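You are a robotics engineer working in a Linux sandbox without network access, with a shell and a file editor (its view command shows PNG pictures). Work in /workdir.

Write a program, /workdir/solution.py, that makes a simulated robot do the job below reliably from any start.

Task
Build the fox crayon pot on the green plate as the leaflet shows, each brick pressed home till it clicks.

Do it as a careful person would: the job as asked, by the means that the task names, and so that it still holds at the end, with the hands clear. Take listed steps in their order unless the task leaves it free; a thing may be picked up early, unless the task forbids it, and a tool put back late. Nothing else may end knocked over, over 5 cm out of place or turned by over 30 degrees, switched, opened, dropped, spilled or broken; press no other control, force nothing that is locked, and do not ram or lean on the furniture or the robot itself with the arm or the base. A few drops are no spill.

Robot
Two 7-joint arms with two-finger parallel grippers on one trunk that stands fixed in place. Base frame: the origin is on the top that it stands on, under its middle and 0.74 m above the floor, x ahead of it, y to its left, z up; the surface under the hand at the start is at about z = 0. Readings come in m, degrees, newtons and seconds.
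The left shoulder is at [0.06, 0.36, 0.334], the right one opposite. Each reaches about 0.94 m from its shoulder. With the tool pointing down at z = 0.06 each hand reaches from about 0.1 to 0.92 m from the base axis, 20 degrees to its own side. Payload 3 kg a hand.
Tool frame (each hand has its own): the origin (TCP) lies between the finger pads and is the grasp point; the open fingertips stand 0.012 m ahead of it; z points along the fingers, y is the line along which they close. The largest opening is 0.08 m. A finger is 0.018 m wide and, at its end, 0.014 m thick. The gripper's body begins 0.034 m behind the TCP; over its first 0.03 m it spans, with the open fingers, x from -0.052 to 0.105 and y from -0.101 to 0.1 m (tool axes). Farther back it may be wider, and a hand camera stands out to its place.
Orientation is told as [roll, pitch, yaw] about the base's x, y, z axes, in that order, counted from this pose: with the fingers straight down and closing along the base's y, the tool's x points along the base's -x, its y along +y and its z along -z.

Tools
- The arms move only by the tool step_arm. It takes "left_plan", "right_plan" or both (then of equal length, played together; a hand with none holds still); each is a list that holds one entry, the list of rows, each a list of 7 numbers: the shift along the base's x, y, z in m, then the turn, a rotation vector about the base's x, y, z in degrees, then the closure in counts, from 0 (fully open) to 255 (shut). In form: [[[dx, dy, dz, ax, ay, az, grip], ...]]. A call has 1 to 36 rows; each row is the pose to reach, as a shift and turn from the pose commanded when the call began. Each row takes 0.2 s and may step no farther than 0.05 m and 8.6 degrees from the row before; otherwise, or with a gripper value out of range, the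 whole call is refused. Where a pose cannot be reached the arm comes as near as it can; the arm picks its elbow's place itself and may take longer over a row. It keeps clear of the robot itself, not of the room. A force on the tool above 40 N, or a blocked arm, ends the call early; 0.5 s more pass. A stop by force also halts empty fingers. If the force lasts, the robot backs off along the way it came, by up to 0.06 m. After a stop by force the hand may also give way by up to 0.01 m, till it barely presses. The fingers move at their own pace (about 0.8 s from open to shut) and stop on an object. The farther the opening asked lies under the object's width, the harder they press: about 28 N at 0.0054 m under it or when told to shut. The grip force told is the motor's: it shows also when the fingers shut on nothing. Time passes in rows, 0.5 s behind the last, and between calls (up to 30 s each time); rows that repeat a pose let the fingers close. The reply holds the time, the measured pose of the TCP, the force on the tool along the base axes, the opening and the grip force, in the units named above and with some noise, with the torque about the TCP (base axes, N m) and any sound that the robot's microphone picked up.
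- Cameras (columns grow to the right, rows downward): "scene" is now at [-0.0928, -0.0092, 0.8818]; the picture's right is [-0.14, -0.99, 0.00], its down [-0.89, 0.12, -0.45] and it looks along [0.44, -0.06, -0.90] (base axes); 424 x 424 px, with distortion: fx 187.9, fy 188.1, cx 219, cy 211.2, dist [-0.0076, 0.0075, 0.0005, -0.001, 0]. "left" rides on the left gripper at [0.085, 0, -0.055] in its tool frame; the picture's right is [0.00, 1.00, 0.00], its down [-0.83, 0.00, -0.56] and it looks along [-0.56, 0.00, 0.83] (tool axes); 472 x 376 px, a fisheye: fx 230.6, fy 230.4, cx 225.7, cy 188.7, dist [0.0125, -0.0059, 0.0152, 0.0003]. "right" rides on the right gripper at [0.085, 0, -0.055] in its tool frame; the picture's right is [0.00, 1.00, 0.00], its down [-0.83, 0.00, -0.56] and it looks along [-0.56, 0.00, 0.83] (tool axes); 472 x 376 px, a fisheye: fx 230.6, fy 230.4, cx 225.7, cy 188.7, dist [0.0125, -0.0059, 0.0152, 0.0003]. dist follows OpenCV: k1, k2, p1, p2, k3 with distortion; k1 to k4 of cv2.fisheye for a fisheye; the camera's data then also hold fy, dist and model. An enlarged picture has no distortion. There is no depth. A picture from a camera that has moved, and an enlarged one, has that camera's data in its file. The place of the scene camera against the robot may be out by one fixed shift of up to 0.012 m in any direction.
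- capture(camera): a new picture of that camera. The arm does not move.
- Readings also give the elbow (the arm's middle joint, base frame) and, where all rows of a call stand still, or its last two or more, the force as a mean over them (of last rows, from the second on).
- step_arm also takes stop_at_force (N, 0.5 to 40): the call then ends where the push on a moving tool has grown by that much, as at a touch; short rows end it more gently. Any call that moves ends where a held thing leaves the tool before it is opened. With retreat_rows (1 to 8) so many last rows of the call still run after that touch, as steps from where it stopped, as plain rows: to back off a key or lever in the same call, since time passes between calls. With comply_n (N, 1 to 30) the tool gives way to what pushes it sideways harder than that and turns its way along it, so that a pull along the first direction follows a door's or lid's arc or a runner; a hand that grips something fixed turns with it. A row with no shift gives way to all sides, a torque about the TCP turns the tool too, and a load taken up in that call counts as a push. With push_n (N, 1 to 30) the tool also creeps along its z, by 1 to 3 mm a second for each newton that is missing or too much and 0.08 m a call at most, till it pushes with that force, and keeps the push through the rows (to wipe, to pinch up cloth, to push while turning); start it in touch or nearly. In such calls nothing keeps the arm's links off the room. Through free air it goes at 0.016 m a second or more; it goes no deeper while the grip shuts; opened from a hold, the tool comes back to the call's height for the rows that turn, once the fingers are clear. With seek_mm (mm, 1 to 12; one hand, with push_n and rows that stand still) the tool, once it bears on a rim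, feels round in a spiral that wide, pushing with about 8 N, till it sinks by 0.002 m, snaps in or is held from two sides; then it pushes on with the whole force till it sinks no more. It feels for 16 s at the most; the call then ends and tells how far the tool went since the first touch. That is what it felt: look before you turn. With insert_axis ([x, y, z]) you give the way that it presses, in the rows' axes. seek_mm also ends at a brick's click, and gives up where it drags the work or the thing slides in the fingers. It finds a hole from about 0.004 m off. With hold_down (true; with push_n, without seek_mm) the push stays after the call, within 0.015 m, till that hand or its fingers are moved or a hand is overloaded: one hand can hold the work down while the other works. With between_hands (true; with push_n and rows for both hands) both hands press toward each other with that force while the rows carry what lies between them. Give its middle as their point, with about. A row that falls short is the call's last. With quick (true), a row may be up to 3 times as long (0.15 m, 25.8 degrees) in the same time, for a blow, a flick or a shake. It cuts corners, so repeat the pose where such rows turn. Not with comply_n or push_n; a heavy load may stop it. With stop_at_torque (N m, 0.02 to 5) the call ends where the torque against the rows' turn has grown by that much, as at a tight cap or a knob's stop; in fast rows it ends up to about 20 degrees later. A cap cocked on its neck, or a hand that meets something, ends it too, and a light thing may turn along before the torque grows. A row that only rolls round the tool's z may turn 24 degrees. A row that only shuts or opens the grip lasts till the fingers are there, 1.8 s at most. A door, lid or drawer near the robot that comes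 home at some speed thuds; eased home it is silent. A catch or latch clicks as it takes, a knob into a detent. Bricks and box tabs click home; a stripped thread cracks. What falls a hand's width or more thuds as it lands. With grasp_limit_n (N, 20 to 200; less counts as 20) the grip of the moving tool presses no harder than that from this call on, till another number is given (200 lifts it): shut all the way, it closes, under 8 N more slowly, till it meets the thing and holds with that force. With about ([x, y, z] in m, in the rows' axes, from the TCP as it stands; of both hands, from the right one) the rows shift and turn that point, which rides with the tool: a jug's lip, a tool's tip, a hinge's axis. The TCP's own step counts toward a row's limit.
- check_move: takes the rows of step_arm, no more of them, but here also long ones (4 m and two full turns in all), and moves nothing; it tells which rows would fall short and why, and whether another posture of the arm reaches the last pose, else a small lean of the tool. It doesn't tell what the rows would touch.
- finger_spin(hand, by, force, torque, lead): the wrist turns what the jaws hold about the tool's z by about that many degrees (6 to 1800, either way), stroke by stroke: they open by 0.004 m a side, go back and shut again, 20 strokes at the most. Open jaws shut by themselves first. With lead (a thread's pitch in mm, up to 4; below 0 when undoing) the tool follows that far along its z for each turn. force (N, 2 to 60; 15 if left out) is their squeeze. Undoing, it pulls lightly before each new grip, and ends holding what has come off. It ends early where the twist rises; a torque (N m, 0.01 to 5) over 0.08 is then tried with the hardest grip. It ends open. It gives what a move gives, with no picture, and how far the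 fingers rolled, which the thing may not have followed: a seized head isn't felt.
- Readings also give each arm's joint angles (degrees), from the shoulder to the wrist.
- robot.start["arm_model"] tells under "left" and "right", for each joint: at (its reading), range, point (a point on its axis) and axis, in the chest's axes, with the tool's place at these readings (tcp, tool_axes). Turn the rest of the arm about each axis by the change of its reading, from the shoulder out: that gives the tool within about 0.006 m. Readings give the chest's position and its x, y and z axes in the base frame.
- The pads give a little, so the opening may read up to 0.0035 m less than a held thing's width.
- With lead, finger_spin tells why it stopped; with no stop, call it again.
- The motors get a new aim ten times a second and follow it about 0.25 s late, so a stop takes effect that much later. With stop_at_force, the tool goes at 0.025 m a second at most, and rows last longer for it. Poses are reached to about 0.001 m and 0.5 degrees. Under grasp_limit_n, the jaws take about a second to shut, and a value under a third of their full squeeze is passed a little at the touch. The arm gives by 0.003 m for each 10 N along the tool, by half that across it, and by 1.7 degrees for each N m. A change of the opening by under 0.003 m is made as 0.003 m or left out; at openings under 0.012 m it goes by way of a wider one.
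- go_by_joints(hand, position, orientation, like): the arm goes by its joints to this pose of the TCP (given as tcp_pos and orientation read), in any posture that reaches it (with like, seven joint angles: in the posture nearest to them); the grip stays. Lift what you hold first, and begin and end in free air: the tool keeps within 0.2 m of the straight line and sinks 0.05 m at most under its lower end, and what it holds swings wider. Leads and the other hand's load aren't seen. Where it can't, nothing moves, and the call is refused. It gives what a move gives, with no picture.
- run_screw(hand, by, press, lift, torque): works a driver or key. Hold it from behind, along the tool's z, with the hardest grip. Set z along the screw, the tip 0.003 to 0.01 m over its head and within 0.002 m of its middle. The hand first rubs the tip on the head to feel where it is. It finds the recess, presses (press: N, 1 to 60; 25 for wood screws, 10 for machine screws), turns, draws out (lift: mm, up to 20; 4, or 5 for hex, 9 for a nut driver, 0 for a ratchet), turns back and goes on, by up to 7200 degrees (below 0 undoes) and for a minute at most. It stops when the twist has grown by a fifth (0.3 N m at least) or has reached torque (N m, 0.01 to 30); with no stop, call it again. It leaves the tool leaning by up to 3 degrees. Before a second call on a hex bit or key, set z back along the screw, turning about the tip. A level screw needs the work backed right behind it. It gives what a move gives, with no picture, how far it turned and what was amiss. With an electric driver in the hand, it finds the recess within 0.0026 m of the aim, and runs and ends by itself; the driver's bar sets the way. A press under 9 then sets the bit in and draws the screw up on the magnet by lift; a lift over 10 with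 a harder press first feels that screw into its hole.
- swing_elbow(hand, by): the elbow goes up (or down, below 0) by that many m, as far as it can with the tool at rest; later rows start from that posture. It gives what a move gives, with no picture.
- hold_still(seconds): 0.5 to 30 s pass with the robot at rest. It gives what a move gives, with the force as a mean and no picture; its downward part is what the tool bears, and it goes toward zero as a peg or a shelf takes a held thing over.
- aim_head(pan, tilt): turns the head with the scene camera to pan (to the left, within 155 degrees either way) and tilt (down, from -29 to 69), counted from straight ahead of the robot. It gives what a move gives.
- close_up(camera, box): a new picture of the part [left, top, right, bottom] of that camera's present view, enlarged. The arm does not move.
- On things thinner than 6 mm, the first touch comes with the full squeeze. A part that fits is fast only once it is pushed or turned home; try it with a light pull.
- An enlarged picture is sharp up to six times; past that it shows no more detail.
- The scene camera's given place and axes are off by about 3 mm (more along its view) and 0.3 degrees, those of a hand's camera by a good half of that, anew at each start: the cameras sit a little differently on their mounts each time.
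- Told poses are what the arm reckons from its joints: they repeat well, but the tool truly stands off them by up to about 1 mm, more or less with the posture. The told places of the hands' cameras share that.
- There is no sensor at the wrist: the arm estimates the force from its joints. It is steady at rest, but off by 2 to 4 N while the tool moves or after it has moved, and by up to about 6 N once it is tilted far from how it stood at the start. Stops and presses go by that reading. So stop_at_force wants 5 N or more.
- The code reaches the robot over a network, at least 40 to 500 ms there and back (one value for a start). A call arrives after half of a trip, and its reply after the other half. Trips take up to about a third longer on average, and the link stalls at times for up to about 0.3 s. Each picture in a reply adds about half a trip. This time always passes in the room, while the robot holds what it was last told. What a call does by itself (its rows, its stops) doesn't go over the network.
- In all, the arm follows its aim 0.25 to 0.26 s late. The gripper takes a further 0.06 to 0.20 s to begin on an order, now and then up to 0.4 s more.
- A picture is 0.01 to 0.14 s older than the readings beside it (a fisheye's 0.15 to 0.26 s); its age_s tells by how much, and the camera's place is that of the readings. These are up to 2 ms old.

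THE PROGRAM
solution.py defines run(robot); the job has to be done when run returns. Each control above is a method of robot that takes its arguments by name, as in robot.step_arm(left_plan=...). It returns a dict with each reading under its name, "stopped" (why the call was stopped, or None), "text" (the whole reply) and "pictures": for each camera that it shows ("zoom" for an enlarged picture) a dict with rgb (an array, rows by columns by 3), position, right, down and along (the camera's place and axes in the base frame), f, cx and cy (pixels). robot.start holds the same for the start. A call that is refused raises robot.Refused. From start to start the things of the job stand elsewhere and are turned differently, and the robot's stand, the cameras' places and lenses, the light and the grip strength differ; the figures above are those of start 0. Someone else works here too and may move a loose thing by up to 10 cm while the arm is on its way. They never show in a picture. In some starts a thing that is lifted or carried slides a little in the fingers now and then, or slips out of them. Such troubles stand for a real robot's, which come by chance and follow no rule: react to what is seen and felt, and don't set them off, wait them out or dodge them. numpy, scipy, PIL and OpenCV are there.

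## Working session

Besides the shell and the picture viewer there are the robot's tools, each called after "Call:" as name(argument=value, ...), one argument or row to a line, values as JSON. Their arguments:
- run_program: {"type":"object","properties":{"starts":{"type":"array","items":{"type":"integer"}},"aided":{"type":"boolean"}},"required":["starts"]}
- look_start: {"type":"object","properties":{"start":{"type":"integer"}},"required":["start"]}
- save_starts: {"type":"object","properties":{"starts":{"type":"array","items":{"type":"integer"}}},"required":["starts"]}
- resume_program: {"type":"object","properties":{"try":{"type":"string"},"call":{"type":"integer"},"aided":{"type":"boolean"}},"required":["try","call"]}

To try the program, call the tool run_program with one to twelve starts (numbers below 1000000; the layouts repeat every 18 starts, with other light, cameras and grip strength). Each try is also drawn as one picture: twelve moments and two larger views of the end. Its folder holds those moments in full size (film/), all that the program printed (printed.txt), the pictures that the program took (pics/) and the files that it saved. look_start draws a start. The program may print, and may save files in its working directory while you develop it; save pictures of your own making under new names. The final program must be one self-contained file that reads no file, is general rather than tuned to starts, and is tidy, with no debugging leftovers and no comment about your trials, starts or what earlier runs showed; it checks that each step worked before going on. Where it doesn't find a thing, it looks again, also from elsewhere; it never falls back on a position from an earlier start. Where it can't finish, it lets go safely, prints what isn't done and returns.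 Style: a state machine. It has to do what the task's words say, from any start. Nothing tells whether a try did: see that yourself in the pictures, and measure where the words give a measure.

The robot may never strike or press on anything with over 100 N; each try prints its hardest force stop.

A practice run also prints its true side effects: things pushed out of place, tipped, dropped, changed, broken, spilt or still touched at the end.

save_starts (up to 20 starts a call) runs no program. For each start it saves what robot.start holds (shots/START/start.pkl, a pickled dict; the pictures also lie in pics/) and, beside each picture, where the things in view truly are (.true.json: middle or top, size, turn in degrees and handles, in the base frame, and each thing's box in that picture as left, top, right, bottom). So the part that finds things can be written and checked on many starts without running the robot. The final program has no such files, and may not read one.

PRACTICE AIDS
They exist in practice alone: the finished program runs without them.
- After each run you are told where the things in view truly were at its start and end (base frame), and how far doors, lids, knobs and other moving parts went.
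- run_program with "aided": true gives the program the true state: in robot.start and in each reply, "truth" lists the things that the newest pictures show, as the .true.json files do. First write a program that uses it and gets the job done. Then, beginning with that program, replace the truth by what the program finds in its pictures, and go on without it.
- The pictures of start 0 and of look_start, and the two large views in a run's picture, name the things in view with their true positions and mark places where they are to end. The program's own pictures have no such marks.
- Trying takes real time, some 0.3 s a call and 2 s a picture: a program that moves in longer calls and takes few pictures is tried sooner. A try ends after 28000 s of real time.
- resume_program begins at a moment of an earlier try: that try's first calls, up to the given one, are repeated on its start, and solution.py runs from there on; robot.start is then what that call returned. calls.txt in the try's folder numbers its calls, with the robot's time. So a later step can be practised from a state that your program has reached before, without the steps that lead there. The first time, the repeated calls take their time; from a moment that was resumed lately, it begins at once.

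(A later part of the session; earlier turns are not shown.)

View /workdir/dev/seeks_0.png

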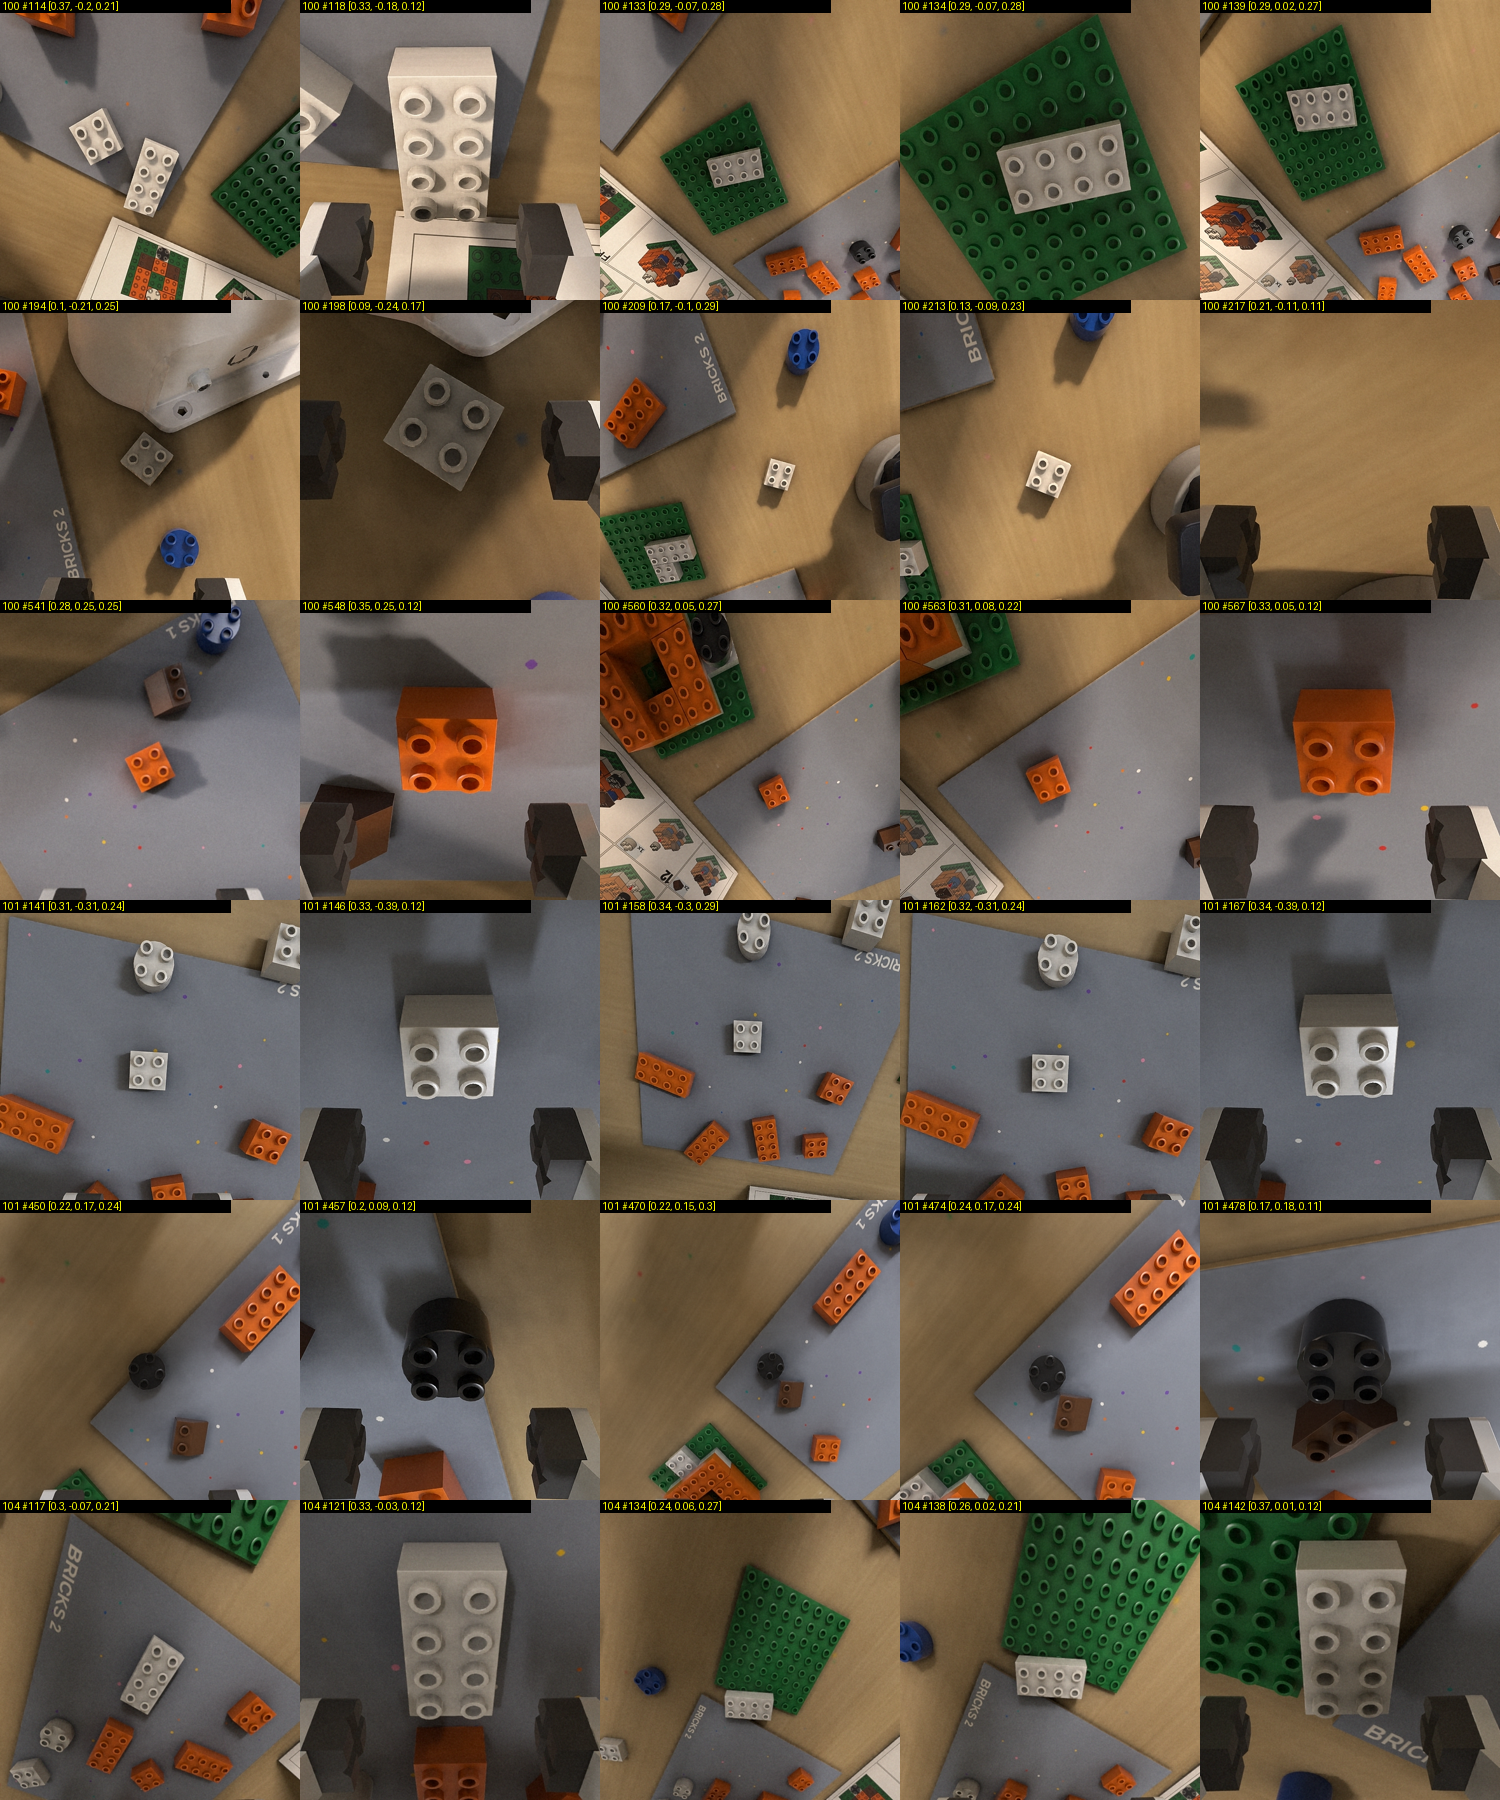

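View /workdir/dev/seeks_1.png

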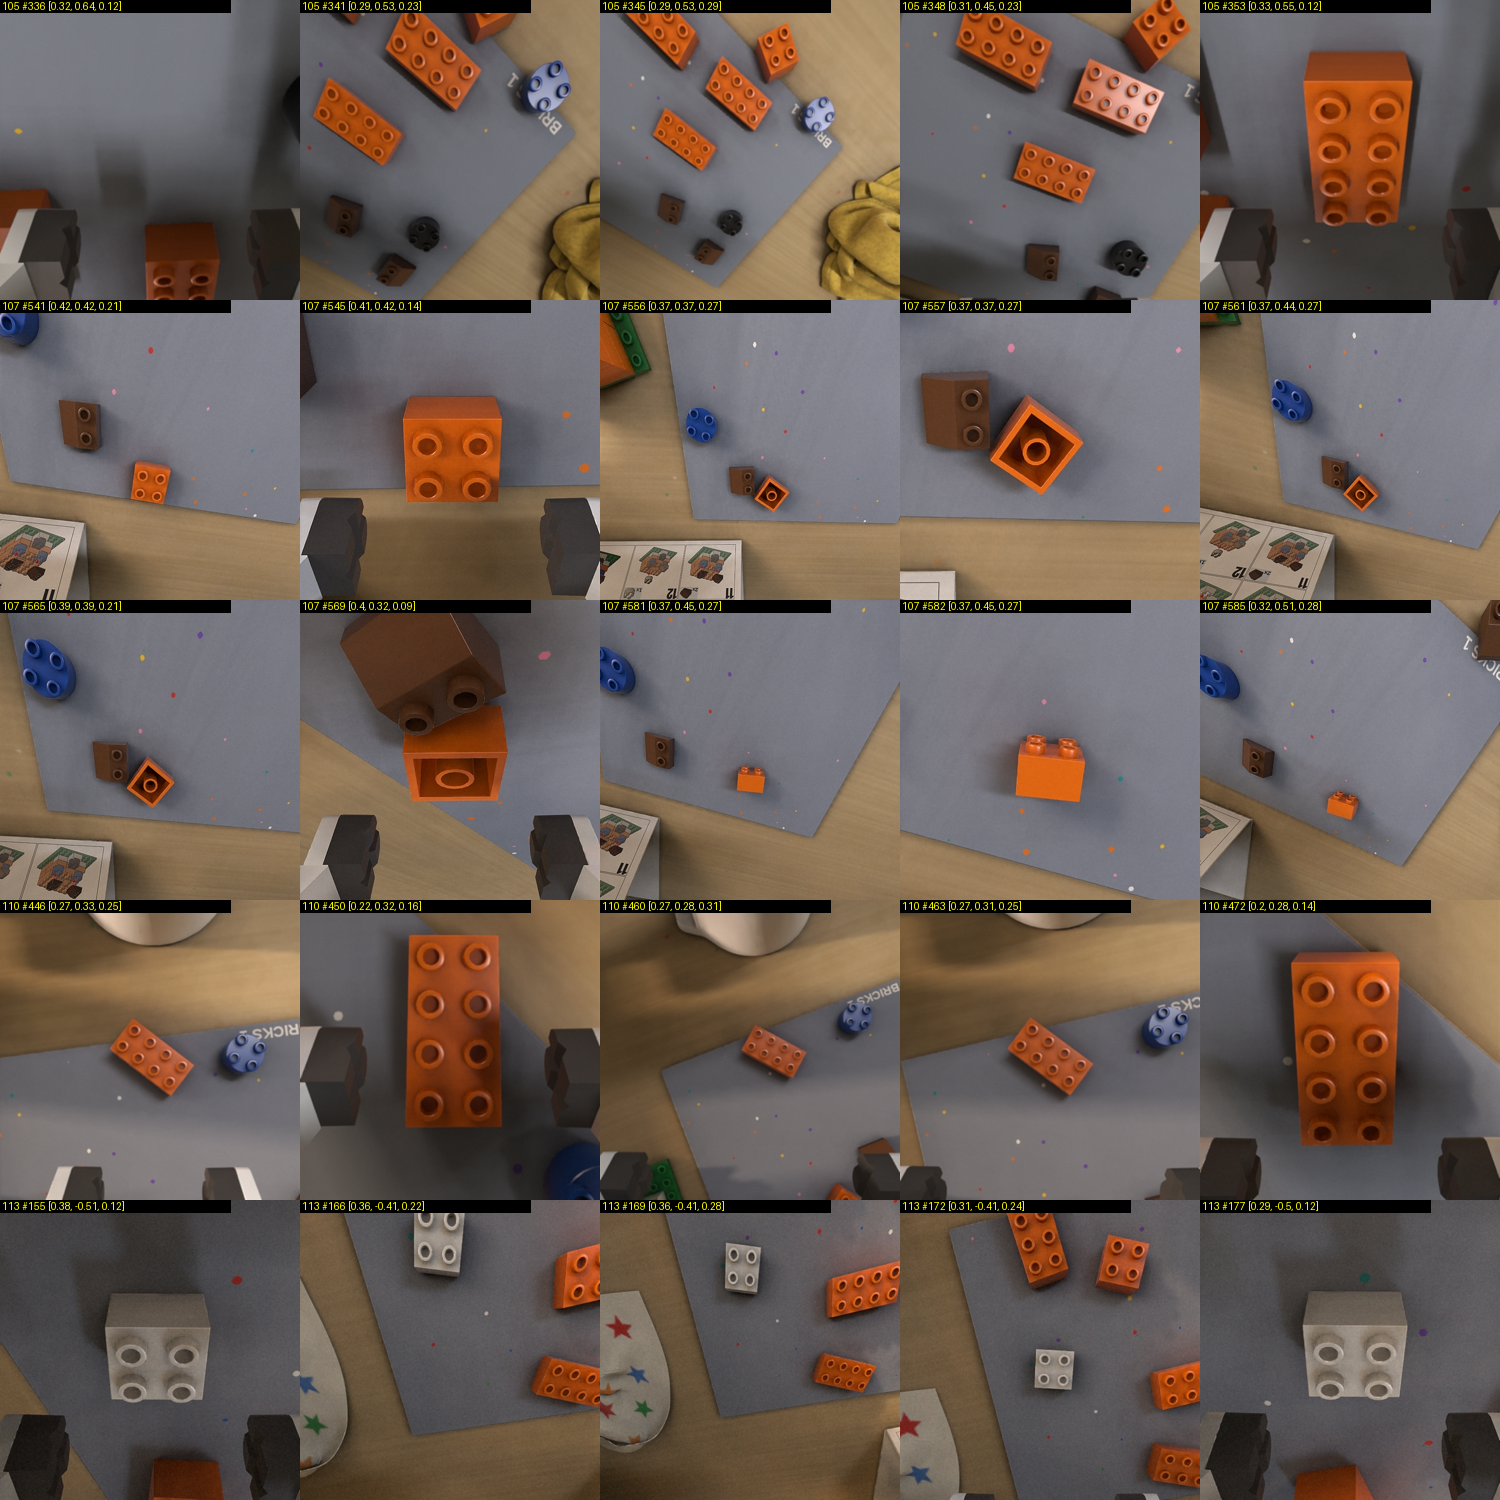

